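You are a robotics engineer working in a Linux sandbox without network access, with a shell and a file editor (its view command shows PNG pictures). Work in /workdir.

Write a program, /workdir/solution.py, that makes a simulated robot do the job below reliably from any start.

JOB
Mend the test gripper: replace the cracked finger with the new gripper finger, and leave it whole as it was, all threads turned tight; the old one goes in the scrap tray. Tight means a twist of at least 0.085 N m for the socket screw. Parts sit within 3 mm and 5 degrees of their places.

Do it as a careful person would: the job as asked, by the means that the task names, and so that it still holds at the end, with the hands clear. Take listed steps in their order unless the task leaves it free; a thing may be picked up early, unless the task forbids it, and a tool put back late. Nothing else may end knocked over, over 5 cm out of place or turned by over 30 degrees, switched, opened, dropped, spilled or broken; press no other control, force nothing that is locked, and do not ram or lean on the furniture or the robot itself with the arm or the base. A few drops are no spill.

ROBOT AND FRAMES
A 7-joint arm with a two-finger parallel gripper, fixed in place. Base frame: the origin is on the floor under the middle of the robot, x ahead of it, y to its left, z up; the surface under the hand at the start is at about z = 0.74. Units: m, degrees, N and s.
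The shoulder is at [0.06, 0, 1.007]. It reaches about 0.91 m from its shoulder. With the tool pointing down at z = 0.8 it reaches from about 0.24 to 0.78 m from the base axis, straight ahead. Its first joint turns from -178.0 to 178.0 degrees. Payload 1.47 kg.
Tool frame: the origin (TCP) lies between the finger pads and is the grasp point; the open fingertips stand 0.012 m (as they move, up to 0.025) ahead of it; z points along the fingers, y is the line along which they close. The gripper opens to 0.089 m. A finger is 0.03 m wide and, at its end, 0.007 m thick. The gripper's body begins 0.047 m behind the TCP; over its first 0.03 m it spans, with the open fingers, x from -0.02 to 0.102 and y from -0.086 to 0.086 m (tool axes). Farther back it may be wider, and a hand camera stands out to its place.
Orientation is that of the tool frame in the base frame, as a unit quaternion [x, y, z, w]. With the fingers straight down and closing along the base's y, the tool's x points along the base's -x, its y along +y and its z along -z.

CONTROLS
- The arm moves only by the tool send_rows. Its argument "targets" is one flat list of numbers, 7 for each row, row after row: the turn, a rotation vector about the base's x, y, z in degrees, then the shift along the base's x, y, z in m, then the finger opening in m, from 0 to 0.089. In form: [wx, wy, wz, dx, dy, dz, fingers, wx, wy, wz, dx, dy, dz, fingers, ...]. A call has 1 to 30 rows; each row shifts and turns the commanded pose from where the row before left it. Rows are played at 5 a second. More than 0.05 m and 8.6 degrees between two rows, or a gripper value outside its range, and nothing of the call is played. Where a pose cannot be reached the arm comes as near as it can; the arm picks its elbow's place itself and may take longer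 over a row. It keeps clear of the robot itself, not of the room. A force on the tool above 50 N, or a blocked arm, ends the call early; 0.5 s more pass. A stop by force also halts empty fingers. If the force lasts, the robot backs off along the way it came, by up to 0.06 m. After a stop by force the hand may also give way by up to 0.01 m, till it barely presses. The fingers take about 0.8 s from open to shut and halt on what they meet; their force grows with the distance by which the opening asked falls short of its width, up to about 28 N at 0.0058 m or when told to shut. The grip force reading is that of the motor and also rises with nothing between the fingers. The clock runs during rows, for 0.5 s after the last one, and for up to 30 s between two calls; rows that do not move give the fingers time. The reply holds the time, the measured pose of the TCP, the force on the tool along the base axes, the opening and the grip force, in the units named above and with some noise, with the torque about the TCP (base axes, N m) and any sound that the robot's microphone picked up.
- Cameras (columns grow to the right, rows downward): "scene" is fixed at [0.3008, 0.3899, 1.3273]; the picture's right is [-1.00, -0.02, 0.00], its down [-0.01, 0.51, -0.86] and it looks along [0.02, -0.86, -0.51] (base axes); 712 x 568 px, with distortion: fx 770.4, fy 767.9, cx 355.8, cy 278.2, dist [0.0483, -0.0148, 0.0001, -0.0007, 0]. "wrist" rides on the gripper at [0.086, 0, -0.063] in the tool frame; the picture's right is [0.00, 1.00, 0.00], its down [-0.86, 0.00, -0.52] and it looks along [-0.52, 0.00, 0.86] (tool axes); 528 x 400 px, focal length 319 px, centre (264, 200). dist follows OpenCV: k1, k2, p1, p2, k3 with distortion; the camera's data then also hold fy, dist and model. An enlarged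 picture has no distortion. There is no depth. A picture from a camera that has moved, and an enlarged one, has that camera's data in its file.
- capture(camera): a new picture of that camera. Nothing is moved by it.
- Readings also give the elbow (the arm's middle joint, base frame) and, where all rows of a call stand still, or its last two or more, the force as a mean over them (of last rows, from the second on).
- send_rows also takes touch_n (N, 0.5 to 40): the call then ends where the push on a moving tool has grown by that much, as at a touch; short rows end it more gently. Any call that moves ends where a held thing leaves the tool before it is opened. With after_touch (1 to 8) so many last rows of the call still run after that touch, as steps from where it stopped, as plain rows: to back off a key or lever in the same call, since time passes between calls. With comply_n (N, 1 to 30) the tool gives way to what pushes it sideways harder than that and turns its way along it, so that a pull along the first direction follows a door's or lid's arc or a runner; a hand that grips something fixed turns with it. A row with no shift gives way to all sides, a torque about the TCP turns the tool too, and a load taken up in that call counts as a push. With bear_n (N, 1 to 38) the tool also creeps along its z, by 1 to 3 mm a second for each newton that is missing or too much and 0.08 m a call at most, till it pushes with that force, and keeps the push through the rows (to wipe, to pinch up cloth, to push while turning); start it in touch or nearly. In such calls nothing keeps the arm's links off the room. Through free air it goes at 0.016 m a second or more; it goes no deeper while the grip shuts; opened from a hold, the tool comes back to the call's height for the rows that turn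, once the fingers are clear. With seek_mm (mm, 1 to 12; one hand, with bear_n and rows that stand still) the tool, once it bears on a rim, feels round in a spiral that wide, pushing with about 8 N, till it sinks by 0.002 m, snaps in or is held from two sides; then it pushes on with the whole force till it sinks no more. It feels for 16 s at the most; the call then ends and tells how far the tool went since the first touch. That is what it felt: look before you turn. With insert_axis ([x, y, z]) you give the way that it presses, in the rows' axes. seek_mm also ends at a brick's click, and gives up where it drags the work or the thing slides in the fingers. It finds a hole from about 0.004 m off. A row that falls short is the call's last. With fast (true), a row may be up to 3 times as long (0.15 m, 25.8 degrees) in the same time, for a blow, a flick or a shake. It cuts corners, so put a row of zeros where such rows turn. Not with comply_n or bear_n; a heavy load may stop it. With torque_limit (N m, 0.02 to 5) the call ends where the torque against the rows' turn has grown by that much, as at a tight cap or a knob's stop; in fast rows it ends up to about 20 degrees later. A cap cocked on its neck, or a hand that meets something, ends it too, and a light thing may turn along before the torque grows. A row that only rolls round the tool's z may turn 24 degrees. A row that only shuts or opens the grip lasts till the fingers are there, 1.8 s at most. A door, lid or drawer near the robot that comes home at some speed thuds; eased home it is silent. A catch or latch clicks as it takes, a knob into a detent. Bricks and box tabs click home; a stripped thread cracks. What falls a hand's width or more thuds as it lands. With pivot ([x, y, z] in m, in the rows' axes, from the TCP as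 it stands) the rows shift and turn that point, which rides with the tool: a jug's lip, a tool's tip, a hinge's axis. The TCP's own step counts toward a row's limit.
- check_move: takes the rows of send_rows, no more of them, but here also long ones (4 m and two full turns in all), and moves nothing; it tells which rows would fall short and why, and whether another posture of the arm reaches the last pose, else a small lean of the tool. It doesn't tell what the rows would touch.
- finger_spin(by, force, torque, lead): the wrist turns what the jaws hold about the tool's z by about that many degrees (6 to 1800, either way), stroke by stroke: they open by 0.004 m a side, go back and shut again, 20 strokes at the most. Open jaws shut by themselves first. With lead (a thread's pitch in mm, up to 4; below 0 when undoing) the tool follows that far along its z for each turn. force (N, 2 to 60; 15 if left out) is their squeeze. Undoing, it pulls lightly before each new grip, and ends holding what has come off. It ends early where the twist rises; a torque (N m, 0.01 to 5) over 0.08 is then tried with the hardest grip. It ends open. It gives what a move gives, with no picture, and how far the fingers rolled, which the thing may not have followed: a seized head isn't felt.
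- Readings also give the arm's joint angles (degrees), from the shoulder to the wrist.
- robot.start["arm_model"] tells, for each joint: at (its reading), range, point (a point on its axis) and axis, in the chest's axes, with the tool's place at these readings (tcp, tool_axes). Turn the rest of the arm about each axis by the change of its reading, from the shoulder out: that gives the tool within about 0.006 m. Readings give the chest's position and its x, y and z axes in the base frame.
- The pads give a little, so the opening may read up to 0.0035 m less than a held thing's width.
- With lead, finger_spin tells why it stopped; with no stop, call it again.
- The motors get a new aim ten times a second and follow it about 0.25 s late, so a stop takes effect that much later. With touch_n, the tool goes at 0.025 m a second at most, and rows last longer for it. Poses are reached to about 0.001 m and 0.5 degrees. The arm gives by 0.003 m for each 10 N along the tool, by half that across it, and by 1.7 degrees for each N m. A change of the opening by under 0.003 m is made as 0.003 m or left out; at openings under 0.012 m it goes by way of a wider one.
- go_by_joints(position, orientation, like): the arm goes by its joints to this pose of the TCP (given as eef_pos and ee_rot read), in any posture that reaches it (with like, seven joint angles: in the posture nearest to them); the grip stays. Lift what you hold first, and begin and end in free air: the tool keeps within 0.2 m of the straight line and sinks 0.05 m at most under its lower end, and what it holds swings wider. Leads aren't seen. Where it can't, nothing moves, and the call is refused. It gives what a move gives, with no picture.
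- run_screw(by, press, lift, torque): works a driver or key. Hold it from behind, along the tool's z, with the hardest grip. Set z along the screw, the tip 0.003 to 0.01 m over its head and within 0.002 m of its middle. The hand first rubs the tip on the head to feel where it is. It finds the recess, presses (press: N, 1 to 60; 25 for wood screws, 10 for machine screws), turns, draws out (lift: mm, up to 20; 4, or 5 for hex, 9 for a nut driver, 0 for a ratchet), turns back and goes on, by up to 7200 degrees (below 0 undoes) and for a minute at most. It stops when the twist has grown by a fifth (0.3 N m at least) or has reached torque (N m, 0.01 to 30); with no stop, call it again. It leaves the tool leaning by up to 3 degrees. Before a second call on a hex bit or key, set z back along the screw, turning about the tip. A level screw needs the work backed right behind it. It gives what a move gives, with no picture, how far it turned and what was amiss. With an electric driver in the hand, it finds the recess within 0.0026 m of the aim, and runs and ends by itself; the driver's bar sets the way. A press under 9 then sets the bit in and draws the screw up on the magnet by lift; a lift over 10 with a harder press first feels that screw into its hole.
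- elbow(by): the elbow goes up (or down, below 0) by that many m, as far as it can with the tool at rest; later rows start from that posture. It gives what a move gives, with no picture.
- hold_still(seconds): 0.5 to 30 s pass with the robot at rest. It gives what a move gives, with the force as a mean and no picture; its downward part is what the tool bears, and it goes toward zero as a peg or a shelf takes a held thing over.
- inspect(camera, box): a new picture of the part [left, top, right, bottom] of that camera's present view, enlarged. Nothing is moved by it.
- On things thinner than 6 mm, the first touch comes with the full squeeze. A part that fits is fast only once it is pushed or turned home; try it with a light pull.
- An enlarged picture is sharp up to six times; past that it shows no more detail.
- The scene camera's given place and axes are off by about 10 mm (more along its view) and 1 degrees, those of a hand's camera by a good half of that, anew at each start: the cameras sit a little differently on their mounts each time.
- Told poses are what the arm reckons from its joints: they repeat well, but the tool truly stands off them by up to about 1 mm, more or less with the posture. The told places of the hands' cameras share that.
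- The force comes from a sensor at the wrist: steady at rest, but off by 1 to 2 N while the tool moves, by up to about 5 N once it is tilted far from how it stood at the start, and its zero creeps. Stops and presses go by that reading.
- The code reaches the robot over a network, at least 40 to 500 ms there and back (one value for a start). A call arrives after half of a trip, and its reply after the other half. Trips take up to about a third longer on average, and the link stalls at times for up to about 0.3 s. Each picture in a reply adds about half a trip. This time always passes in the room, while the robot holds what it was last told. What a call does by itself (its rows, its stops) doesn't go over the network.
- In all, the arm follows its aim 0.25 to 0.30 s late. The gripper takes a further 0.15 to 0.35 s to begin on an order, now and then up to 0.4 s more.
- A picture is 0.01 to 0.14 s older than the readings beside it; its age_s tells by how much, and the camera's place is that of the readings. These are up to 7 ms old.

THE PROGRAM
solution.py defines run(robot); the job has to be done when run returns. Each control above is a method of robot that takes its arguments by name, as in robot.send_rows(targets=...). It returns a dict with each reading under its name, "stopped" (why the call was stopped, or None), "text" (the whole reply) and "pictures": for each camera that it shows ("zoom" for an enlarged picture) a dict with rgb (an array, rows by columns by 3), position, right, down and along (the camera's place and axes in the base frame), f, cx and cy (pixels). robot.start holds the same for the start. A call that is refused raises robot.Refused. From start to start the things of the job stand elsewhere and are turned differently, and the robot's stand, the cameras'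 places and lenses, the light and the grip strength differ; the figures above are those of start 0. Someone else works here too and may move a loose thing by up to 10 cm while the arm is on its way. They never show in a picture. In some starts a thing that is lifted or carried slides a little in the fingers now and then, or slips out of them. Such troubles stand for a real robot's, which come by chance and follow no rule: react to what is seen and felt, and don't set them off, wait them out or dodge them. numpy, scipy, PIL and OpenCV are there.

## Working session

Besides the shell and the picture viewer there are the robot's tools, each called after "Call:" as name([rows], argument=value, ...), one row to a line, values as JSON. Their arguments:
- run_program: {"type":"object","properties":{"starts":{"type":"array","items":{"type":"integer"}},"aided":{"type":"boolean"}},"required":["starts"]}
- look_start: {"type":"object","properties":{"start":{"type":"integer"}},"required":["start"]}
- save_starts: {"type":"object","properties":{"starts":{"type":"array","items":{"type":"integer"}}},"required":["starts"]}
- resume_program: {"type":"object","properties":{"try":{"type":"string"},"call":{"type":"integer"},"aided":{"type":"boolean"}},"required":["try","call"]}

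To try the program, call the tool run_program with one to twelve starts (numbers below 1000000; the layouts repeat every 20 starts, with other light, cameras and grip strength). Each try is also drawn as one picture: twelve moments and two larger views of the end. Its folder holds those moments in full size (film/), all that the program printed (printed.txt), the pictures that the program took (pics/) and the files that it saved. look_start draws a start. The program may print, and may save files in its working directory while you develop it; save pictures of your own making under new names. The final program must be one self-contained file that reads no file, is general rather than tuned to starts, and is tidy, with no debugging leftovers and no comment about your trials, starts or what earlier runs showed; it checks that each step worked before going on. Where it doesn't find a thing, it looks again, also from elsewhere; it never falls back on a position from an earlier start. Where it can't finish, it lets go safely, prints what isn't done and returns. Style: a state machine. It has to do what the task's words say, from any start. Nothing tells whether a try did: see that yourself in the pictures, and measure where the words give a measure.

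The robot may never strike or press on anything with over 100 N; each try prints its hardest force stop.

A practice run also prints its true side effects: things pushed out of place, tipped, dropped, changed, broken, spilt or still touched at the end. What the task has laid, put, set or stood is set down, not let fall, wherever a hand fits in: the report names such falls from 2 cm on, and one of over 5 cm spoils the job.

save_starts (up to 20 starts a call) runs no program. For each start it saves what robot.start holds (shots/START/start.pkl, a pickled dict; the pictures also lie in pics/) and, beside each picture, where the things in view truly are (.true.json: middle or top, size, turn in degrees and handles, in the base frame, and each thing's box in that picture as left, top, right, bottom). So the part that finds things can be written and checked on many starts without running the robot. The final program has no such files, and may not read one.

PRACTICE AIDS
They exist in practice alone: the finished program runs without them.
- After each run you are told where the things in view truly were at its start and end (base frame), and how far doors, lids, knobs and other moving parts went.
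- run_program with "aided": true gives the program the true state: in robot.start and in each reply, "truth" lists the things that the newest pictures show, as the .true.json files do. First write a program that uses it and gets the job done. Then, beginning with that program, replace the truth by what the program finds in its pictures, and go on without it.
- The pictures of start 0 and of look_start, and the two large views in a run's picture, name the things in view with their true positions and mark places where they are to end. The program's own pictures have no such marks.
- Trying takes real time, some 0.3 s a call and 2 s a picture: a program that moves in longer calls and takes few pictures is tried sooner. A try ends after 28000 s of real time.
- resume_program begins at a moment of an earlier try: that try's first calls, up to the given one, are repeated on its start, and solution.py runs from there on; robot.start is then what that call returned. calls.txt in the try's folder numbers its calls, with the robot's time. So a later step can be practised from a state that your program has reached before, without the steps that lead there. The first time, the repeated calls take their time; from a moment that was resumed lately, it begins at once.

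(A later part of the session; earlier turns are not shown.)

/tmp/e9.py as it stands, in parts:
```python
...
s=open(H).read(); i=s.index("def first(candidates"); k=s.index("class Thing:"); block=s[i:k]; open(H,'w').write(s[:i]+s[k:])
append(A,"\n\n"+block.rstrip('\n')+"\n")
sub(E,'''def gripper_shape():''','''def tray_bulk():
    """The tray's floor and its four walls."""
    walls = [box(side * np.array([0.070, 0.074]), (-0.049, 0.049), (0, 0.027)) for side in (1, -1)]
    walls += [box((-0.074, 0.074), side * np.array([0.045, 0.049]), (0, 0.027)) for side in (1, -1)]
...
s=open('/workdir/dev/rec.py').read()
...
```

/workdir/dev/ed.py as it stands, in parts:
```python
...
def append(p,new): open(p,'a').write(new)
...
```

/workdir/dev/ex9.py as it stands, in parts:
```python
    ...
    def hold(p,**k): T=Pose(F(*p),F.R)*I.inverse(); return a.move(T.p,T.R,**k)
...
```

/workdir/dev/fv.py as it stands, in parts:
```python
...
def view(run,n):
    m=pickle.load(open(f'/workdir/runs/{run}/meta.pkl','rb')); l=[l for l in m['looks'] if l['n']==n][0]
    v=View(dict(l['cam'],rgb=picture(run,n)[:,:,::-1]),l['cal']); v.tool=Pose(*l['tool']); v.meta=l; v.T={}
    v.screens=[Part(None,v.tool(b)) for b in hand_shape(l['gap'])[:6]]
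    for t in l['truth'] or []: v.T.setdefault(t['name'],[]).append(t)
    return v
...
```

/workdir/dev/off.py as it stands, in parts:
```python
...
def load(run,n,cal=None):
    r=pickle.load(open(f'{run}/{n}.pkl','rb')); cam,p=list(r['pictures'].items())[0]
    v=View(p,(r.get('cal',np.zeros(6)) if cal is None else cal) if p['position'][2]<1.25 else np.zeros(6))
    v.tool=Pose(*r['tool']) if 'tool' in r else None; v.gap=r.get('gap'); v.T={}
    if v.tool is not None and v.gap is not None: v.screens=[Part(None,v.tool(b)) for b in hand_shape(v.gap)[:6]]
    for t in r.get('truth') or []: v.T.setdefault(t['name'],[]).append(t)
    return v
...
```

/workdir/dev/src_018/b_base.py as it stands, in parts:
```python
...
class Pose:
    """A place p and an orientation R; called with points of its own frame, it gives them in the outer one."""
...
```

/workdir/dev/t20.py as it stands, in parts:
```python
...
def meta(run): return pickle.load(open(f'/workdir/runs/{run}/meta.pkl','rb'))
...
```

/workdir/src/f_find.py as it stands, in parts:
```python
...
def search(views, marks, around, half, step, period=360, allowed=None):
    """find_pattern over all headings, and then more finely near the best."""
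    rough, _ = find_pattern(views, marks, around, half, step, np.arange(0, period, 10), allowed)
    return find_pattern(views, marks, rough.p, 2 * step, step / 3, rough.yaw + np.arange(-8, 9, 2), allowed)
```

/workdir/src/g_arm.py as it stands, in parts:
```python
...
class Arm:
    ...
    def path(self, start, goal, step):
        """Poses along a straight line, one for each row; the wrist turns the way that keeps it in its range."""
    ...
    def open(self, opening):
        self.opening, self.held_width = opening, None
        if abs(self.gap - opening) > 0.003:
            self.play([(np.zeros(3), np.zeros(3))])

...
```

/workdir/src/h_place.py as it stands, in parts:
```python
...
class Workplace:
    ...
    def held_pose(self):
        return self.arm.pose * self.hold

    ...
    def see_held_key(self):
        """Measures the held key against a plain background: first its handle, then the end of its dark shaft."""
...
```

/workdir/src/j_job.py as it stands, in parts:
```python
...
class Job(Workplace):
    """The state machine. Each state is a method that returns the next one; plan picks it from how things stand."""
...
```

```bash
cd /workdir; echo == 55; sed -n '/!! Dropped/,$p' runs/022_start55/notes.txt | head -12 | cut -c1-170; grep -B14 '!! Dropped' runs/022_start55/notes.txt | cut -c1-170; echo == 47; grep -n -m1 '!!' runs/022_start47/notes.txt
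```

```text
== 55
[120 t209] !! Dropped it slipped out of the fingers q0.89 s0.99
[120 t209] CHECK_THING
[125 t220]    spot the hex key [107.0, -168.0, 6.0] y19 n51
[129 t237]    locate the hex key mid [118.0, -206.8, 7.1] true [118.1, -207.5, 8.0] tilt 90 up [-0.03, -1.0, -0.06] y16.8 q0.96
[129 t237]    key_place astray
[129 t237] FETCH_STRAY
[129 t237] !! Trouble the hand cannot get at the hex key q0.96 s0.25
[129 t237] FETCH_STRAY
[129 t237] !! Trouble the hand cannot get at the hex key q0.96 s0.25
[129 t237] FETCH_STRAY
[129 t237] !! Trouble the hand cannot get at the hex key q0.96 s0.25
[129 t237] FETCH_STRAY
[74 t119]    see_standing_key lean [-0.1, 0.2] s0.99 q1.00 true tilt 0
[78 t125]    stroke stiff False turned 196 tip [0.6, 0.1, 0.2] F[-1.1, -1.3, 3.6] T-0.01
[82 t132]    see_standing_key lean [-0.6, 0.1] s0.99 q0.92 true tilt 0
[86 t141]    stroke stiff False turned 572 tip [0.1, -0.3, 0.1] F[-0.4, -1.1, 3.8] T-0.01
[90 t148]    see_standing_key lean [-0.4, -0.2] s0.99 q0.90 true tilt 0
[94 t156]    stroke stiff False turned 938 tip [0.5, 0.2, -0.4] F[-0.6, -1.8, 4.4] T-0.02
[98 t163]    see_standing_key lean [-0.2, 0.3] s0.99 q0.92 true tilt 0
[102 t171]    stroke stiff False turned 1304 tip [-0.1, -0.4, -0.2] F[-1.1, -0.8, 3.3] T-0.01
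[106 t178]    see_standing_key lean [-0.3, 0.1] s0.99 q0.93 true tilt 0
[110 t184]    stroke stiff False turned 1490 tip [0.4, -0.1, -0.1] F[-0.5, -1.0, 3.4] T0.0
[114 t190]    see_standing_key lean [-0.3, -0.1] s0.99 q0.89 true tilt 0
[117 t197]    stroke stiff False turned 1850 tip [0.2, 0.2, -0.5] F[-0.5, -1.2, 3.6] T0.01
[118 t199] UNDO
[120 t209]    heard: thud
[120 t209] !! Dropped it slipped out of the fingers q0.89 s0.99
== 47
63:[175 t355] !! Trouble the key did not go into its block q0.49 s0.84
```

View /workdir/runs/022_start55/film.png

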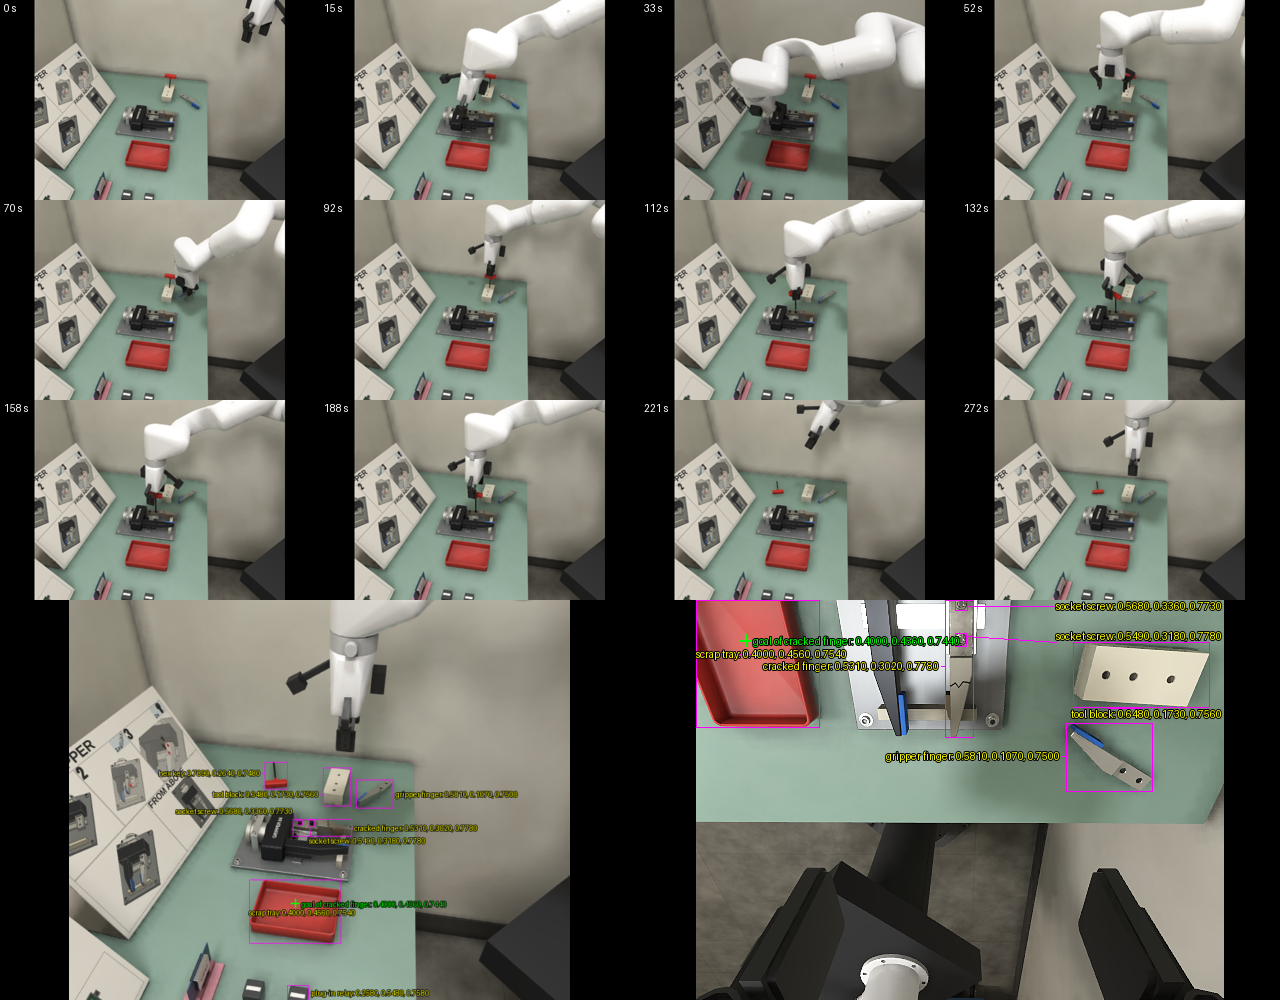

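```bash
cd /workdir; cat src/h_zgrips.py; cat dev/rec.py; sed -n '45,110p' runs/022_start47/notes.txt | cut -c1-160
```

```text
# ---------------------------------------------------------------- ways of holding things

KEY_GRIP = Pose([0, 0, KEY_LENGTH], np.diag([1.0, -1.0, -1.0]))    # the usual hold: tool frame in the key's frame
SCREW_GRIPS = dict(zip(HOLES, (-0.003, 0.002)))     # where along the pads each screw is held, clear of its neighbours
ANY_PITCH = (0, 20, 45, -20)


def standing(pose, degrees):
    return pose.R[2, 2] > np.cos(np.radians(degrees))


def levelled(rod):
    """The pose of a screw or the key, rolled about its own axis so that its x axis is level."""
    x = np.cross(rod.R[:, 2], UP) + 0.01 * rod.R[:, 0]
    return Pose(rod.p, np.column_stack([unit(x), np.cross(rod.R[:, 2], unit(x)), rod.R[:, 2]]))


def key_grip(key, flip=0, pitch=0):
    """The tool's pose for holding the key by its handle."""
    return key * KEY_GRIP * Pose(np.zeros(3), turn(UP, flip) @ turn([0, 1, 0], pitch))


def handle_grips(key, yaw):
    """All such poses, the upright ones first, and of those the one that heads nearest to yaw."""
    flips = sorted((0, 180), key=lambda flip: abs(wrap(key.yaw + flip - yaw)))
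    return [key_grip(key, flip, pitch) for pitch in (0, 10, 15, 20, 25, -10) for flip in flips]


def finger_grip(finger, x=-0.041, flip=0, pitch=0):
    """The tool's pose for holding a finger by its sides: on its thick part, high enough to clear the channel's walls."""
    tips = finger(x, 0, 0.01) + (PAD * abs(np.sin(np.radians(pitch))) - (0.003 if x < -0.027 else 0.006)) * UP
    return holding(tips, (0, 0, FINGERTIP), finger.yaw + flip, pitch)


def screw_grip(finger, x):
    """The tool's pose for holding a screw that stands free in a finger's hole."""
    return holding(finger(x, 0, TANG + 0.0012), (SCREW_GRIPS[x], 0, FINGERTIP), finger.yaw)


def pinches(points, yaws, width, inset, pitches=ANY_PITCH):
    """Grips (pose, width) on some points, `inset` from the pads' edges. Pitched pads use their lower corner."""
    return [(holding(point, (x, 0, FINGERTIP - inset), yaw + flip, pitch), width) for pitch in pitches
            for x in ((0, inset - PAD, PAD - inset) if pitch == 0 else [np.sign(pitch) * (inset - PAD)])
            for point, yaw, flip in product(points, yaws, (0, 180))]


def finger_grips(finger):
    spots = (-0.041, -0.01, 0.012) if abs(finger.R[2, 2]) > 0.7 else (-0.041, -0.055, -0.03)
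    return [(finger_grip(finger, x, flip, pitch), FINGER_WIDTH) for pitch, x, flip in product((0, 15, 30), spots, (0, 180))]


def raising_key_grips(key):
    """Grips with which the key can be stood up."""
    if standing(key, 45):
        return [(pose, HANDLE_WIDTH) for pose in handle_grips(key, 0)]
    return pinches([key(0, 0, 0.054)], [key.yaw + 90], SHAFT_WIDTH, 0.005, (45, 55, 35))


def moving_key_grips(key):
    """Grips with which the key can at least be moved: on its shaft, and along and across its handle."""
    def off_the_neck(grip):
        x, _, z = grip[0].local(key(0, 0, KEY_LENGTH - 0.021))
        return abs(x) > PAD + 0.003 or z > FINGERTIP + 0.005

    shaft = [key(0, 0, z) for z in (0.05, 0.058, 0.04, 0.03, 0.02, 0.01, 0.004)]
    ends = [key(x, 0, KEY_LENGTH) for x in (-0.024, 0.024)]
    return (list(filter(off_the_neck, pinches(shaft, [key.yaw + 90], SHAFT_WIDTH, 0.005)))
            + pinches([key(0, 0, KEY_LENGTH)], [key.yaw + 90], HANDLE_LENGTH, 0.008)
            + pinches(ends, [key.yaw], HANDLE_HEIGHT, 0.006, [0])[:4] * int(abs(key.R[2, 2]) < 0.4))


def raising_screw_grips(screw):
    """Grips with which a screw can be stood up."""
    head = screw(0, 0, SCREW_LENGTH - HEAD / 4)
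    if standing(screw, 20):
        return pinches([head], range(0, 180, 15), HEAD_WIDTH, 0.005, [0])[:24]
    return pinches([head], [screw.yaw + 90], HEAD_WIDTH, 0.004, (65, 60))


def moving_screw_grips(screw):
    """Grips with which a screw can at least be moved: across it, or from end to end."""
    if abs(screw.R[2, 2]) > 0.9:
        return pinches([screw(0, 0, 0.005)], range(0, 180, 30), SHANK_WIDTH, 0.005)
    return (pinches([screw(0, 0, SCREW_LENGTH - HEAD / 2)], [screw.yaw + 90], HEAD_WIDTH, 0.004)
            + pinches([screw(0, 0, SCREW_LENGTH / 2)], [screw.yaw], SCREW_LENGTH, 0.0035, (0, 15, -15)))
# recovery planning coverage: rec.py kind count layouts...   kind = slip|screw|key|old|new
src=open('/workdir/dev/dry.py').read().rsplit('for n in',1)[0]; exec(src)
import copy,io,contextlib
from multiprocessing import Pool
kind,count=sys.argv[1],int(sys.argv[2]); FRONT,REAR=HOLES
Bot.hold_still=lambda s,seconds: s.reply()
def settle(j,thing,p,yaw,roll):
    sk=Skyline(j.others(thing),0); sk.heights[sk.heights<BENCH+0.0061]+=0
    pts=np.concatenate([cloud([q.corners]) if kind!='screw' else q.corners for q in thing.shape if q.walls is not None]); com={'key':[0,0,0.07],'screw':[0,0,0.0125],'slip':[0,0,0.0125]}.get(kind,[-0.04,0,0.009])
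    best=None
    for d in (range(-60,61,3) if kind=='key' else range(-15,16,3) if kind in('old','new') else [0]):
        R=turn(UP,yaw)@(turn([1,0,0],roll+d) if kind not in('old','new') else turn([0,1,0],d)@turn([1,0,0],roll)); P=Pose(p-R@com,R); P=P.shifted(-sk.headroom(P(pts))*UP)
        if best is None or P(com)[2]<best(com)[2]: best=P
    return best,best(com)[2]-BENCH
def one(n):
    rnd=np.random.default_rng(n); out=[]
    with contextlib.redirect_stdout(io.StringIO()): j,bot=dry(n,{'key':'take_screw','screw':'take_screw','slip':'take_screw','old':'take_old','new':'take_new'}[kind])
    thing={'key':j.key,'screw':j.screws[FRONT],'slip':j.screws[FRONT],'old':j.old,'new':j.new}[kind]
    saved=[(t,t.pose,t.place,t.shape) for t in j.things]; P0=bot.P
    for i in range(count):
        for t,pose,place,shape in saved: t.pose,t.place,t.shape=pose,place,shape
        j.held=j.arm.held_width=None; bot.P=P0; j.arm.note(bot.reply()); bot.bad=[]
        if kind in('screw','slip') and i%2: thing=j.screws[REAR]; j.screws[FRONT].place='new finger'; j.screws[FRONT].pose=None; j.new.shape=finger_shape('blue',[FRONT])
        elif kind in('screw','slip'): thing=j.screws[FRONT]
        goal={'key':j.block.pose.p,'old':j.tray.pose.p}.get(kind,j.new.pose.p)
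        while True:
            p=j.frame.p+rnd.uniform(0,1)*(goal-j.frame.p)+rnd.normal(0,0.035,3)*[1,1,0]
            if __import__('os').environ.get('NEAR'): p=j.frame(*rnd.normal([-0.01,0.02],0.06),0)
            roll={'key':[90],'screw':[82,82,82,180],'slip':[82]}.get(kind,[0,0,90,-90,180]); pose,h=settle(j,thing,p,rnd.uniform(-180,180),rnd.choice(roll))
            if h<{'screw':0.016,'key':0.06}.get(kind,0.03) and j.frame.local(pose(thing.corners))[:,0].min()>-0.23: break
        if kind=='slip':
            bot.P=Pose(p+0.08*UP,tool_down(j.frame.yaw)); bot.gap=bot.width=j.arm.opening=0.0001; j.arm.note(bot.reply()); thing.place='slipped'; thing.fell_at=p
        else: thing.pose,thing.place=pose,'unknown'
        seq=[]; state=j.plan; where=np.round(j.frame.local(pose((thing.corners.min(0)+thing.corners.max(0))/2))*1000).astype(int).tolist(); t0=time.time()
        try:
            while state.__name__ in('plan','check_thing','fetch_stray','stow_key','insert_screw','scrap_old','turn_new','empty_hand','fetch_new') and len(seq)<12:
                bot.tag=state.__name__; state=state()
                if bot.tag=='empty_hand':
                    pose=thing.pose=thing.lying(bot.P.p*[1,1,0]+BENCH*UP+bot.P.R[:,0]*rnd.normal(0,0.008),bot.P.yaw+rnd.choice([90,-90])+rnd.normal(0,10),82); where=np.round(j.frame.local(pose.p)*1000).astype(int).tolist()
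                if bot.tag not in('plan','check_thing'): seq.append(bot.tag[:5])
            res='ok' if len(seq)<12 else 'loop'
        except Trouble as e: res=f'{bot.tag} {e} '+str([f.name+str(f.lineno) for f in traceback.extract_tb(e.__traceback__)][1:-1])
        if __import__("os").environ.get("V"): print(n,where,np.round(pose.R[2],1),seq,res,f"{time.time()-t0:.0f}s",flush=True)
        out.append((res,len(seq),len(bot.bad),f"{n} {where} y{wrap(pose.yaw-j.frame.yaw):.0f} up{np.round(pose.R[2],1).tolist()} {seq} {res} {bot.bad[:1]} nbad {len(bot.bad)} {time.time()-t0:.0f}s",time.time()-t0))
    return out
with Pool(2) as pool: R=sum(pool.map(one,list(map(int,sys.argv[3:])) or range(20),1),[])
print(kind,Counter(r[0] for r in R),Counter(r[1] for r in R if r[0]=='ok'),'bad',sum(r[2]>0 for r in R),'tmax %.0f'%max(r[4] for r in R))
for r in [r for r in R if r[0]!='ok' or r[2] or r[4]>30][:int(__import__('os').environ.get('N',14))]: print(r[3][:260])
[132 t265]    see_standing_key lean [-0.0, 0.0] s0.84 q0.92 true tilt 0
[135 t274]    stroke stiff False turned 988 tip [0.2, -0.0, -0.2] F[0.7, -0.1, 3.5] T-0.02
[139 t281]    see_standing_key lean [-0.1, -0.1] s0.84 q0.87 true tilt 0
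[142 t290]    stroke stiff False turned 1350 tip [0.6, 0.5, -0.2] F[0.0, 0.9, 4.8] T-0.01
[146 t298]    see_standing_key lean [-0.1, -0.3] s0.84 q0.90 true tilt 0
[149 t305]    stroke stiff False turned 1531 tip [0.9, -0.7, -0.1] F[0.6, 0.1, 2.6] T-0.02
[153 t311]    see_standing_key lean [-0.0, -0.1] s0.84 q0.86 true tilt 0
[156 t320]    stroke stiff False turned 1894 tip [0.3, -0.6, -0.8] F[0.4, 0.9, 4.4] T-0.01
[157 t322] STOW_KEY
[159 t327]    confirm the key's block [81.3, -157.7, 0.0] y-72.9 q1.00
[161 t327]    fit_held [7.3, 0.8, 78.3] was [-0.4, -0.0, 93.6] lean [-4.6, 0.0] q0.49 true centre [-11.4, 0.0, 43.1]
[168 t339]    probe 14.4
[169 t342]    probe 14.5
[170 t344]    probe 14.5
[171 t346]    probe 14.5
[172 t349]    probe 14.6
[173 t352]    probe 14.6
[174 t354]    probe 14.5
[175 t355] !! Trouble the key did not go into its block q0.49 s0.84
[175 t355] STOW_KEY
[177 t357]    confirm the key's block [81.3, -157.8, 0.0] y-72.9 q1.00
[179 t357]    fit_held [10.5, 0.8, 73.8] was [7.3, 0.8, 78.3] lean [-6.4, 0.0] q0.50 true centre [-10.6, -0.2, 43.7]
[186 t369]    probe 16.7
[187 t371]    probe 18.0
[188 t374]    probe 18.1
[189 t376]    probe 18.0
[190 t379]    probe 18.0
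[191 t382]    probe 17.7
[192 t384]    probe 18.3
[193 t386] !! Trouble the key did not go into its block q0.50 s0.84
[193 t386] STOW_KEY
[195 t387]    confirm the key's block [81.3, -158.3, 0.0] y-72.9 q1.00
[197 t387]    fit_held [11.2, 0.8, 73.6] was [10.5, 0.8, 73.8] lean [-6.7, 0.0] q0.50 true centre [-10.6, 0.4, 42.9]
[204 t399]    probe 16.8
[205 t402]    probe 17.8
[206 t404]    probe 18.0
[207 t407]    probe 17.9
[208 t409]    probe 18.3
[209 t412]    probe 17.8
[210 t414]    probe 18.1
[211 t415] !! Trouble the key did not go into its block q0.50 s0.84
[211 t415] STOW_KEY
[213 t417]    confirm the key's block [81.2, -158.4, 0.0] y-72.9 q1.00
[215 t417]    fit_held [10.8, 0.4, 73.6] was [11.2, 0.8, 73.6] lean [-6.2, 0.0] q0.76 true centre [-10.8, 0.4, 43.0]
[222 t429]    probe 16.5
[223 t431]    probe 18.1
[224 t434]    probe 17.9
[225 t436]    probe 17.7
[226 t439]    probe 18.0
[227 t441]    probe 17.9
[228 t444]    probe 17.8
[229 t445] !! Trouble the key did not go into its block q0.76 s0.84
[229 t445] STOW_KEY
[231 t447]    confirm the key's block [81.1, -158.8, 0.0] y-72.8 q0.99
[233 t447]    fit_held [10.5, 0.5, 73.7] was [10.8, 0.4, 73.6] lean [-5.7, 0.0] q0.49 true centre [-10.7, 0.3, 41.9]
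[240 t459]    probe 16.9
[241 t461]    probe 18.0
[242 t464]    probe 17.8
[243 t466]    probe 18.2
[244 t469]    probe 17.7
[245 t471]    probe 17.8
[246 t474]    probe 18.1
[247 t475] !! Trouble the key did not go into its block q0.49 s0.84
[247 t475] STOW_KEY
[249 t477]    confirm the key's block [81.2, -159.0, 0.0] y-72.9 q1.00
[251 t477]    fit_held [11.7, 0.3, 70.9] was [10.5, 0.5, 73.7] lean [-6.2, 0.0] q0.54 true centre [-10.8, -0.2, 42.2]
```

```bash
cd /workdir; python3 dev/fv.py 022_start47 2 640 160 161 214 215; sed -n '110,150p' runs/022_start47/notes.txt | grep -v probe | cut -c1-160
```

```text
[251 t477]    fit_held [11.7, 0.3, 70.9] was [10.5, 0.5, 73.7] lean [-6.2, 0.0] q0.54 true centre [-10.8, -0.2, 42.2]
[265 t505] !! Trouble the key did not go into its block q0.54 s0.84
[265 t505] STOW_KEY
[267 t507]    confirm the key's block [81.0, -159.5, 0.0] y-72.8 q1.00
[269 t507]    fit_held [12.1, -0.1, 70.9] was [11.7, 0.3, 70.9] lean [-6.1, 0.0] q0.53 true centre [-11.2, -0.4, 41.9]
[283 t535] !! Trouble the key did not go into its block q0.53 s0.84
[283 t535] STOW_KEY
[285 t537]    confirm the key's block [81.0, -160.1, 0.0] y-72.7 q1.00
[287 t537]    fit_held [11.8, 0.6, 71.1] was [12.1, -0.1, 70.9] lean [-5.5, 0.0] q0.50 true centre [-10.4, -0.0, 40.9]
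[301 t565] !! Trouble the key did not go into its block q0.50 s0.84
[301 t565] STOW_KEY
[303 t566]    confirm the key's block [81.0, -160.4, 0.0] y-72.7 q1.00
[305 t566]    fit_held [12.1, 0.7, 71.2] was [11.8, 0.6, 71.1] lean [-5.3, 0.0] q0.50 true centre [-10.1, 0.9, 41.0]
[315 t584] !! Dropped it slipped out of the fingers q0.50 s0.84
[315 t584] CHECK_THING
[320 t595]    spot the hex key [45.2, -212.6, 6.0] y149 n51
[325 t609]    locate the hex key mid [62.1, -181.8, 35.0] true [62.6, -181.3, 35.0] tilt 124 up [-0.0, -0.83, -0.55] y146.4 q0.94
```

View /workdir/dev/m.png

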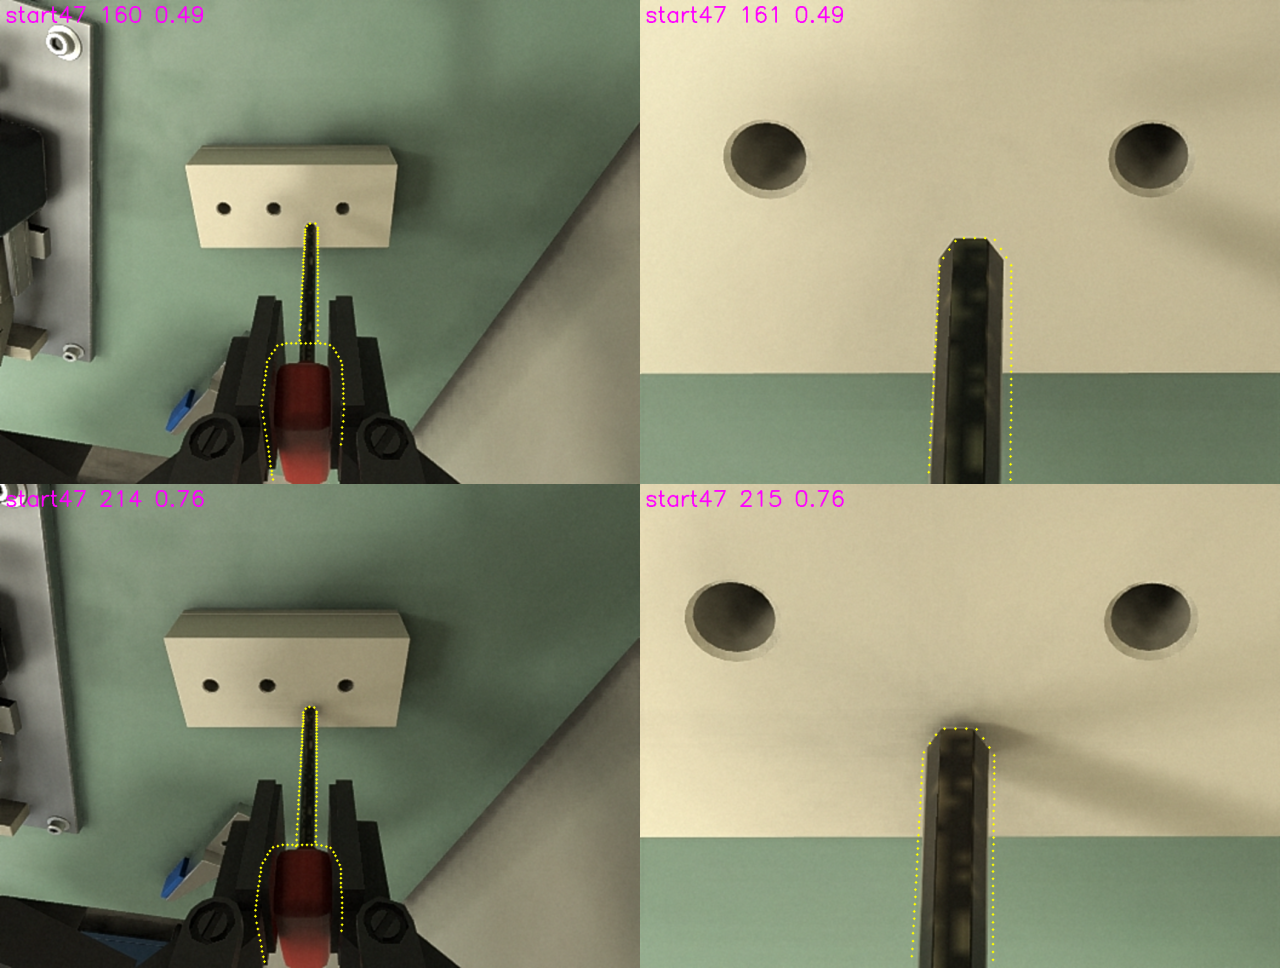

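```bash
cd /workdir; python3 - <<'EOF'
import json,numpy as np
from scipy.spatial.transform import Rotation as Ro
for l in open('runs/022_start47/log.jsonl'):
    d=json.loads(l)
    if 150<=d['n']<=168:
        r=d['reply'];R=Ro.from_quat(r['ee_rot']).as_matrix() if 'ee_rot' in r else None
        k=[t for t in r.get('truth') or [] if t['name']=='hex key']
        print(d['n'],d['call'],len(d['args'].get('targets',[]))//7,r.get('eef_pos'),np.round(R[2],2) if R is not None else '',r.get('finger_gap'),r.get('ft_force'),(np.round((np.array(k[0]['centre'])-r['eef_pos'])@R*1000,1),k[0].get('tilt')) if k and R is not None else '')
print(k)
EOF
grep -h "fit_held" runs/0{17,18,19,20,21,22}_*/notes.txt | awk '$0 ~ /was \[[^]]*, (8|9|10|11)[0-9]\.[0-9]\]/' | python3 -c "
import sys,re
rows=[]
for l in sys.stdin:
    m=re.search(r'fit_held \[(.*?)\] was \[(.*?)\] lean \[(.*?)\] q([\d.]+) true centre \[(.*?)\]',l)
    if not m: continue
    f=lambda s:[float(x) for x in s.split(',')]
    p,w,le,q,t=f(m[1]),f(m[2]),f(m[3]),float(m[4]),f(m[5])
    import math
    a=math.radians(le[0]); cx=p[0]+51*math.sin(a); cz=p[2]-51*math.cos(a)
    rows.append((round(math.hypot(cx-t[0],cz-t[2]),1),q,p,w,le,t))
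print(len(rows))
for r in sorted(rows)[-14:]: print(r)
print(sorted(r[1] for r in rows)[:20])
"
```

```text
150 send_rows 1 [0.2995, -0.4613, 0.8749] [ 0.01  0.   -1.  ] 0.089 [0.2, 0.4, 0.2] (array([ 0.6, -0.4, 38.9]), 0)
151 send_rows 2 [0.2999, -0.4611, 0.9078] [-0. -0. -1.] 0.089 [0.2, 0.0, -0.6] (array([ 1.1,  0.2, 71.8]), 0)
152 send_rows 7 [0.3001, -0.4609, 0.9079] [ 0.  0. -1.] 0.089 [0.3, 0.0, -0.3] (array([-1. , -0.8, 71.9]), 0)
153 capture 0 None  None None 
154 send_rows 3 [0.2992, -0.4611, 0.8778] [ 0.  0. -1.] 0.089 [0.4, 0.1, 0.2] (array([-1.2,  0.1, 41.8]), 0)
155 send_rows 1 [0.2994, -0.4611, 0.8782] [ 0.  0. -1.] 0.0157 [1.2, 0.1, 0.6] (array([-11.9,   0.3,  43.2]), 13)
156 send_rows 15 [0.2996, -0.4616, 0.8781] [-0.  0. -1.] 0.0157 [0.4, 0.9, 4.4] (array([-10.9,  -0.2,  43.1]), 13)
157 send_rows 4 [0.2992, -0.4614, 0.8919] [-0.  0. -1.] 0.0157 [0.8, 0.2, -0.8] (array([-11.2,   0.1,  42.9]), 13)
158 send_rows 21 [0.233, -0.6305, 0.8841] [-0. -0. -1.] 0.0157 [0.5, -0.2, -0.3] (array([-11.4,   0. ,  43.1]), 13)
159 inspect 0 None  None None 
160 capture 0 None  None None 
161 inspect 0 None  None None 
162 send_rows 4 [0.2249, -0.6438, 0.8651] [-0.08 -0.01 -1.  ] 0.0157 [1.6, 1.0, 3.3] (array([-11.3,   0.2,  43.1]), 8)
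163 send_rows 1 [0.2247, -0.644, 0.865] [-0.08  0.   -1.  ] 0.0157 [1.2, 2.0, 8.7] (array([-11.3,  -0.4,  43. ]), 8)
164 send_rows 1 [0.2244, -0.6438, 0.865] [-0.07  0.01 -1.  ] 0.0157 [1.5, 1.0, 8.3] (array([-11. ,  -0.5,  42.9]), 9)
165 send_rows 1 [0.224, -0.6436, 0.8649] [-0.07  0.01 -1.  ] 0.0157 [2.1, 0.5, 8.1] (array([-11.6,  -0.1,  42.8]), 9)
166 send_rows 1 [0.2237, -0.643, 0.8649] [-0.07  0.01 -1.  ] 0.0157 [2.1, -1.1, 7.4] (array([-11.1,   0.1,  42.8]), 9)
167 send_rows 1 [0.2236, -0.6429, 0.8648] [-0.07  0.01 -1.  ] 0.0157 [1.8, -0.8, 7.7] (array([-11. ,   0.2,  42.7]), 9)
168 send_rows 10 [0.2235, -0.6423, 0.868] [-0.07  0.02 -1.  ] 0.0157 [0.5, 0.3, -0.5] (array([-10.9,  -0.4,  42.9]), 9)
[{'name': 'hex key', 'centre': [0.211, -0.636, 0.826], 'size': [0.016, 0.056, 0.102], 'yaw': -118.0, 'tilt': 9, 'foot_top_z': [0.771, 0.88], 'handles': [[0.205, -0.633, 0.867]]}]
393
(3.2, 0.86, [0.3, -0.1, 90.3], [-0.3, 0.0, 93.2], [0.4, -0.0], [-0.5, 0.3, 42.3])
(3.2, 0.93, [-1.1, -0.3, 95.2], [-1.5, -0.5, 95.2], [-0.3, 0.0], [0.2, 0.7, 41.4])
(3.4, 0.81, [1.4, 0.1, 99.1], [0.2, 0.0, 92.9], [-0.4, -0.0], [-0.6, -0.3, 51.1])
(3.4, 0.86, [-0.6, -0.7, 95.4], [-0.5, -0.0, 93.0], [-0.0, 0.1], [1.4, -0.2, 41.7])
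(3.4, 0.9, [-1.6, 0.5, 95.1], [-0.6, -0.0, 92.5], [-0.3, -0.0], [0.3, 0.4, 41.5])
(3.4, 0.95, [-1.7, -0.3, 118.4], [-0.8, -0.4, 116.0], [0.1, -0.1], [-0.2, 0.0, 64.3])
(3.5, 0.82, [0.6, -0.0, 90.1], [0.2, -0.0, 93.0], [-0.0, 0.0], [-0.0, -0.1, 42.5])
(3.5, 0.89, [2.5, 0.0, 95.9], [2.2, -0.2, 93.2], [-1.1, -0.1], [-1.8, 0.1, 46.0])
(3.5, 0.96, [1.8, -0.4, 89.7], [-0.2, 0.0, 92.6], [-0.1, 0.0], [-0.9, -1.6, 41.0])
(4.5, 0.75, [3.2, 0.1, 93.1], [0.1, 0.0, 93.1], [-1.6, -0.0], [0.4, -0.6, 46.4])
(4.6, 0.73, [6.3, -0.4, 95.2], [-0.6, 0.0, 92.5], [-3.3, 0.0], [1.6, 0.7, 48.5])
(7.3, 0.89, [-23.9, -0.9, 86.5], [-39.9, -0.0, 84.7], [15.5, -0.0], [-13.8, -2.0, 43.8])
(21.4, 0.49, [7.3, 0.8, 78.3], [-0.4, -0.0, 93.6], [-4.6, 0.0], [-11.4, 0.0, 43.1])
(27.6, 0.92, [-52.1, -0.2, 82.0], [-24.4, -0.0, 89.7], [30.8, -0.0], [-5.1, -0.6, 56.2])
[0.49, 0.64, 0.66, 0.71, 0.71, 0.73, 0.75, 0.75, 0.78, 0.79, 0.8, 0.8, 0.8, 0.81, 0.81, 0.81, 0.81, 0.81, 0.81, 0.82]
```

```bash
cd /workdir; cat dev/off.py; cat dev/spot.py | head -40; cat src/e_shapes.py | sed -n 1,121p | grep -n -A14 "def key_shape\|def hand_shape\|Fall = "
```

```text
# offline helpers
import glob,sys,pickle,json,time
for f in sorted(glob.glob('/workdir/src/*.py')): exec(open(f).read())
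sys.path.insert(0,'/workdir/dev')
from mont import mont
def true_fixture(T):
    cf=T['cracked finger'][0]; yaw=cf['yaw']+90; f=Pose.flat([*cf['centre'][:2],BENCH],yaw)
    return Pose.flat(f(0.037,-0.003,0),yaw)
def load(run,n,cal=None):
    r=pickle.load(open(f'{run}/{n}.pkl','rb')); cam,p=list(r['pictures'].items())[0]
    v=View(p,(r.get('cal',np.zeros(6)) if cal is None else cal) if p['position'][2]<1.25 else np.zeros(6))
    v.tool=Pose(*r['tool']) if 'tool' in r else None; v.gap=r.get('gap'); v.T={}
    if v.tool is not None and v.gap is not None: v.screens=[Part(None,v.tool(b)) for b in hand_shape(v.gap)[:6]]
    for t in r.get('truth') or []: v.T.setdefault(t['name'],[]).append(t)
    return v
def draw(v,pose=None,parts=(),k=2,hand=False):
    im=cv2.resize(np.clip(v.rgb[:,:,::-1],0,255).astype(np.uint8),None,fx=k,fy=k,interpolation=cv2.INTER_CUBIC)
    if pose is not None:
        for look,pts,n in outline(v,pose,parts):
            for q in v.project(pose(pts)) if len(pts) else []: cv2.circle(im,tuple(int(round((c+0.5)*k-0.5)) for c in q),1,(0,255,255),-1)
    for h in v.screens if hand else []: cv2.polylines(im,[np.int32((cv2.convexHull(np.float32(v.project(h.corners)))+0.5)*k)],True,(255,0,255),1)
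    return im
# spot.py RUN kind n_after : replays spot() on the first overview after call n
exec(open('/workdir/dev/fv.py').read().split("if __name__")[0])
def job_at(run,n):
    m=pickle.load(open(f'/workdir/runs/{run}/meta.pkl','rb')); F=Pose(*m['looks'][-1]['frame'])
    class R: start=pickle.load(open('/workdir/shots/0/start.pkl','rb'))
    j=Job(R); j.gripper.pose=j.leaflet.pose=F; j.tray.pose=F*Pose.flat([-0.02,0.205,0],0)
    T={}
    for l in m['looks']:
        if l['n']<n:
            for t in l['truth'] or []: T[t['name']]=t
    t=T['tool block']; j.block.pose=Pose.flat([*t['centre'][:2],BENCH],t['yaw'])
    return j,m,F
if __name__=='__main__':
  for a in sys.argv[1:]:
    run,kind,n=a.split(':'); n=int(n); j,m,F=job_at(run,n)
    thing={'old':j.old,'key':j.key,'new':j.new,'screw':j.screws[HOLES[0]]}[kind]
    now=[l['n'] for l in m['looks'] if l['n']>n][:2]
    ts=[l['n'] for l in m['looks'] if l['n']<n and l['tag'] in('take_old','take_new','take_screw','survey') and l['cam']['f']<400]; then=ts[-2:]
    vs=[]
    for a,b in zip(now,then): v=view(run,a); v.earlier=view(run,b); vs.append(v)
    j.overview=lambda:vs; L={e['n']:e for e in map(json.loads,open(f'/workdir/runs/{run}/log.jsonl'))}; thing.fell_at=np.array(L[n]['reply']['eef_pos'])
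    name={'old':'cracked finger','key':'hex key','new':'gripper finger','screw':'socket screw'}[kind]
    print(run,kind,'true',[(np.round(F.local(t['centre'])*1000).tolist(),round(wrap(t['yaw']-F.yaw))) for t in vs[0].T.get(name,[])])
    for i in range(2):
        t0=time.time()
        try: P=j.spot(thing); print('   ',np.round(F.local(P[0](thing.fall.middle))*1000),round(wrap(P[0].yaw-F.yaw)),len(P),f'{time.time()-t0:.0f}s'); thing.tried.append(P[0](thing.fall.middle))
        except Trouble as e: print('   ',e); break
4:def key_shape():
5-    """The T-handled key: origin at its tip, z up the shaft, x along the handle."""
6-    shaft = np.r_[prism(0.0028, (0.0006, KEY_LENGTH), 6, start=30), prism(0.0023, [0], 6, start=30)]
7-    neck = np.r_[prism(0.007, [KEY_LENGTH - 0.008], 12), prism(0.0045, [KEY_LENGTH - 0.021], 12)]
8-    handle = rounded_box((HANDLE_LENGTH / 2, HANDLE_WIDTH / 2, HANDLE_HEIGHT / 2), 0.004, KEY_LENGTH)
9-    return [Part("red", handle), Part("dark", shaft), Part(None, neck)]
10-
11-
12-def screw_shape(x=0.0, z=0.0):
13-    """A screw, head and shank: its tip stands at (x, 0, z)."""
14-    top = z + SCREW_LENGTH
15-    shank = np.r_[prism(SHANK_WIDTH / 2, (z + 0.0006, top - HEAD), at=(x, 0)), prism(0.0024, [z], at=(x, 0))]
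16-    head = np.r_[prism(HEAD_WIDTH / 2, (top - HEAD + 0.0005, top - 0.0006), at=(x, 0)),
17-                 prism(HEAD_WIDTH / 2 - 0.0005, (top - HEAD, top), at=(x, 0))]
18-    return [Part("dark", head), Part("steel", shank)]
--
73:def hand_shape(gap):
74-    """The robot's hand in the tool frame, as boxes: three for each finger, then the body and the camera."""
75-    tip, boxes = np.interp(gap, [0.035, 0.05, 0.07, OPEN], [FINGERTIP, 0.0235, 0.019, 0.012]), []
76-    for side in (-1, 1):
77-        boxes += [box((-0.0155, 0.0155), side * (gap / 2 + np.array([0, 0.007])), (tip - 0.045, tip)),
78-                  box((-0.013, 0.013), side * (gap / 2 + np.array([0.005, 0.016])), (tip - 0.06, tip - 0.012)),
79-                  box((-0.016, 0.016), side * np.array([gap / 2, max(0.06, gap / 2 + 0.042)]), (-0.07, tip - 0.05))]
80-    return boxes + [box((-0.026, 0.026), (-0.052, 0.052), (-0.14, -0.047)),
81-                    box((0.03, 0.104), (-0.02, 0.02), (-0.1, -0.047)),
82-                    box((-0.06, 0.04), (-0.045, 0.045), (-0.14, -0.085))]
83-
84-
85-def ringed(colour, half, gap, z):
86-    """Marks for a rectangle of one colour with none of it round about."""
87-    (x, y), near, far = half, gap, gap + 0.01
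--
115:Fall = namedtuple("Fall", "colour half middle yaws tilts rolls span layings margin")
116-KEY_FALL = Fall("red", (0.024, 0.007), (0, 0, KEY_LENGTH), [0], (0, -20, 20, -45, 45), range(0, 360, 12), 0.24,
117-                [(side * roll, side * 90) for roll in (90, 115, 140, 65, 50) for side in (1, -1)], 0.01)
118-SCREW_FALL = Fall("changed", (0.0035, 0.0035), (0, 0, 0.017), range(0, 360, 20), [0], (0, 50, 82, 180), 0.06,
119-                  [(side * roll, side * 82) for roll in (82, 105, 130, 60) for side in (1, -1)], 0.022)
120-FINGER_FALL = Fall("changed", (0.055, 0.008), (-0.035, 0, 0.009), (0, 180), (0, -14, 14), (0, 90, 180, 270), 0.2,
121-                   [(0, 0), (43, 0), (-43, 0), (90, 90), (-90, -90), (133, 90), (-133, -90), (180, 180)], 0.01)
```

```bash
cd /workdir; cat dev/fv.py; cat > dev/heldkey.py <<'EOF'
# replays see_held_key on stored looks; heldkey.py runglob
exec(open('/workdir/dev/fv.py').read().split("if __name__")[0])
import re,os
from multiprocessing import Pool
def cases(run):
    m=pickle.load(open(f'/workdir/runs/{run}/meta.pkl','rb')); L={l['n']:l for l in m['looks']}; out=[]
    for l in open(f'/workdir/runs/{run}/notes.txt'):
        g=re.match(r'\[(\d+) .*fit_held .*true centre \[(.*)\]',l)
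        if g and L[int(g[1])]['hold'][0]=='the hex key': out.append((run,int(g[1]),L[int(g[1])-1],L[int(g[1])],np.array(eval(g[2]))))
    return out
class R: start=pickle.load(open('/workdir/shots/0/start.pkl','rb'))
def one(c):
    run,n,a,b,true=c; j=Job(R); j.arm.pose=Pose(*a['tool']); j.held=j.key; j.hold=Pose(*a['hold'][1:]); vs=[view(run,n-1),view(run,n)]
    j.eye.look=lambda at=None,w=None: vs[at is not None]
    t=time.time()
    try: j.see_held_key()
    except Trouble as e: return (99,run,n,str(e))
    c=j.hold(0,0,0.051)*1000
    k=[x for x in a['truth'] if x['name']=='hex key'][0]
    return (round(float(np.hypot(*(c-true)[[0,2]])),1),run,n,np.round(j.hold.p*1000,1).tolist(),np.round(c-true,1).tolist(),round(float(np.degrees(np.arccos(j.held_pose().R[2,2])))),k['tilt'],round(time.time()-t,1))
C=sum((cases(os.path.basename(r)) for g in sys.argv[1:] for r in sorted(glob.glob('/workdir/runs/'+g+'_*'))),[])
with Pool(2) as p: Rr=p.map(one,C,4)
e=np.array([r[0] for r in Rr]); print(len(e),'median',np.median(e),'p90',np.percentile(e,90),'>4:',(e>4).sum(),'time',np.mean([r[-1] for r in Rr if r[0]<99]))
for r in sorted(Rr)[-16:]: print(r)
EOF
export OMP_NUM_THREADS=1; time python3 dev/heldkey.py 018 020 021 022
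```

```text
# fv.py RUN cols width n1 n2 ... : draws the last fit made with the picture of call n (n+ = best fit)
exec(open('/workdir/dev/off.py').read())
def picture(run,n):
    m=pickle.load(open(f'/workdir/runs/{run}/meta.pkl','rb')); i=[l['n'] for l in m['looks']].index(n)
    return cv2.imread([f for f in sorted(glob.glob(f'/workdir/runs/{run}/pics/*.png'),key=lambda f:int(f.split('/')[-1].split('_')[0])) if '/000_' not in f and 'scene' not in f][i])
def view(run,n):
    m=pickle.load(open(f'/workdir/runs/{run}/meta.pkl','rb')); l=[l for l in m['looks'] if l['n']==n][0]
    v=View(dict(l['cam'],rgb=picture(run,n)[:,:,::-1]),l['cal']); v.tool=Pose(*l['tool']); v.meta=l; v.T={}
    v.screens=[Part(None,v.tool(b)) for b in hand_shape(l['gap'])[:6]]
    for t in l['truth'] or []: v.T.setdefault(t['name'],[]).append(t)
    return v
if __name__=='__main__':
    ims=[]; run=sys.argv[1]
    for a in sys.argv[4:]:
        if ':' in a: run,a=a.split(':')
        m=pickle.load(open(f'/workdir/runs/{run}/meta.pkl','rb'))
        n=int(a); im=cv2.resize(picture(run,n),None,fx=2,fy=2,interpolation=cv2.INTER_CUBIC)
        fs=[(f['share'],px) for f in m['fits'] for k,px in f['px'] if k==n]
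        for f in fs[-3:]:
            for q in np.float32(f[1]): cv2.circle(im,tuple(int(round((c+0.5)*2-0.5)) for c in q),2,(0,255,255),-1)
        cv2.putText(im,f"{run[4:]} {n} {fs[-1][0]:.2f}" if fs else f'{run[4:]} {n}',(8,36),0,1.2,(255,0,255),2); ims.append(im)
    mont('/workdir/dev/m.png',ims,int(sys.argv[2]),int(sys.argv[3]))
289 median 0.7 p90 2.7 >4: 12 time 0.0003460207612456748
(3.4, '021_start2', 539, [-1.7, -0.3, 118.4], [-1.4, -0.4, 3.1], 0, 1, 0.0)
(3.5, '018_start26', 361, [2.5, 0.0, 95.9], [3.4, -0.2, -1.1], 0, 1, 0.0)
(3.5, '020_start4', 153, [1.8, -0.4, 89.7], [2.6, 1.2, -2.3], 9, 9, 0.0)
(3.5, '020_start5', 186, [1.4, 0.1, 99.1], [1.7, 0.4, -3.0], 1, 1, 0.0)
(4.5, '018_start2', 169, [3.2, 0.1, 93.1], [1.4, 0.7, -4.3], 2, 1, 0.0)
(4.6, '018_start9', 415, [6.3, -0.4, 95.2], [1.8, -1.1, -4.3], 4, 4, 0.0)
(7.4, '018_start4', 179, [-23.9, -0.9, 86.5], [3.7, 1.1, -6.4], 10, 12, 0.0)
(21.4, '022_start47', 161, [7.3, 0.8, 78.3], [14.7, 0.8, -15.6], 5, 13, 0.0)
(24.9, '022_start47', 233, [10.5, 0.5, 73.7], [16.1, 0.2, -19.0], 1, 7, 0.0)
(25.5, '022_start47', 197, [11.2, 0.8, 73.6], [15.8, 0.5, -19.9], 0, 7, 0.0)
(25.7, '022_start47', 179, [10.5, 0.8, 73.8], [15.4, 1.0, -20.6], 2, 8, 0.0)
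(25.7, '022_start47', 215, [10.8, 0.4, 73.6], [16.1, 0.1, -20.1], 1, 7, 0.0)
(26.9, '022_start47', 287, [11.8, 0.6, 71.1], [17.3, 0.6, -20.6], 0, 8, 0.0)
(27.0, '022_start47', 305, [12.1, 0.7, 71.2], [17.5, -0.2, -20.6], 0, 9, 0.0)
(27.8, '022_start47', 251, [11.7, 0.3, 70.9], [17.0, 0.5, -22.0], 0, 8, 0.0)
(28.1, '022_start47', 269, [12.1, -0.1, 70.9], [17.8, 0.3, -21.7], 0, 8, 0.0)
real	0m14.364s
user	0m25.043s
sys	0m1.069s
```

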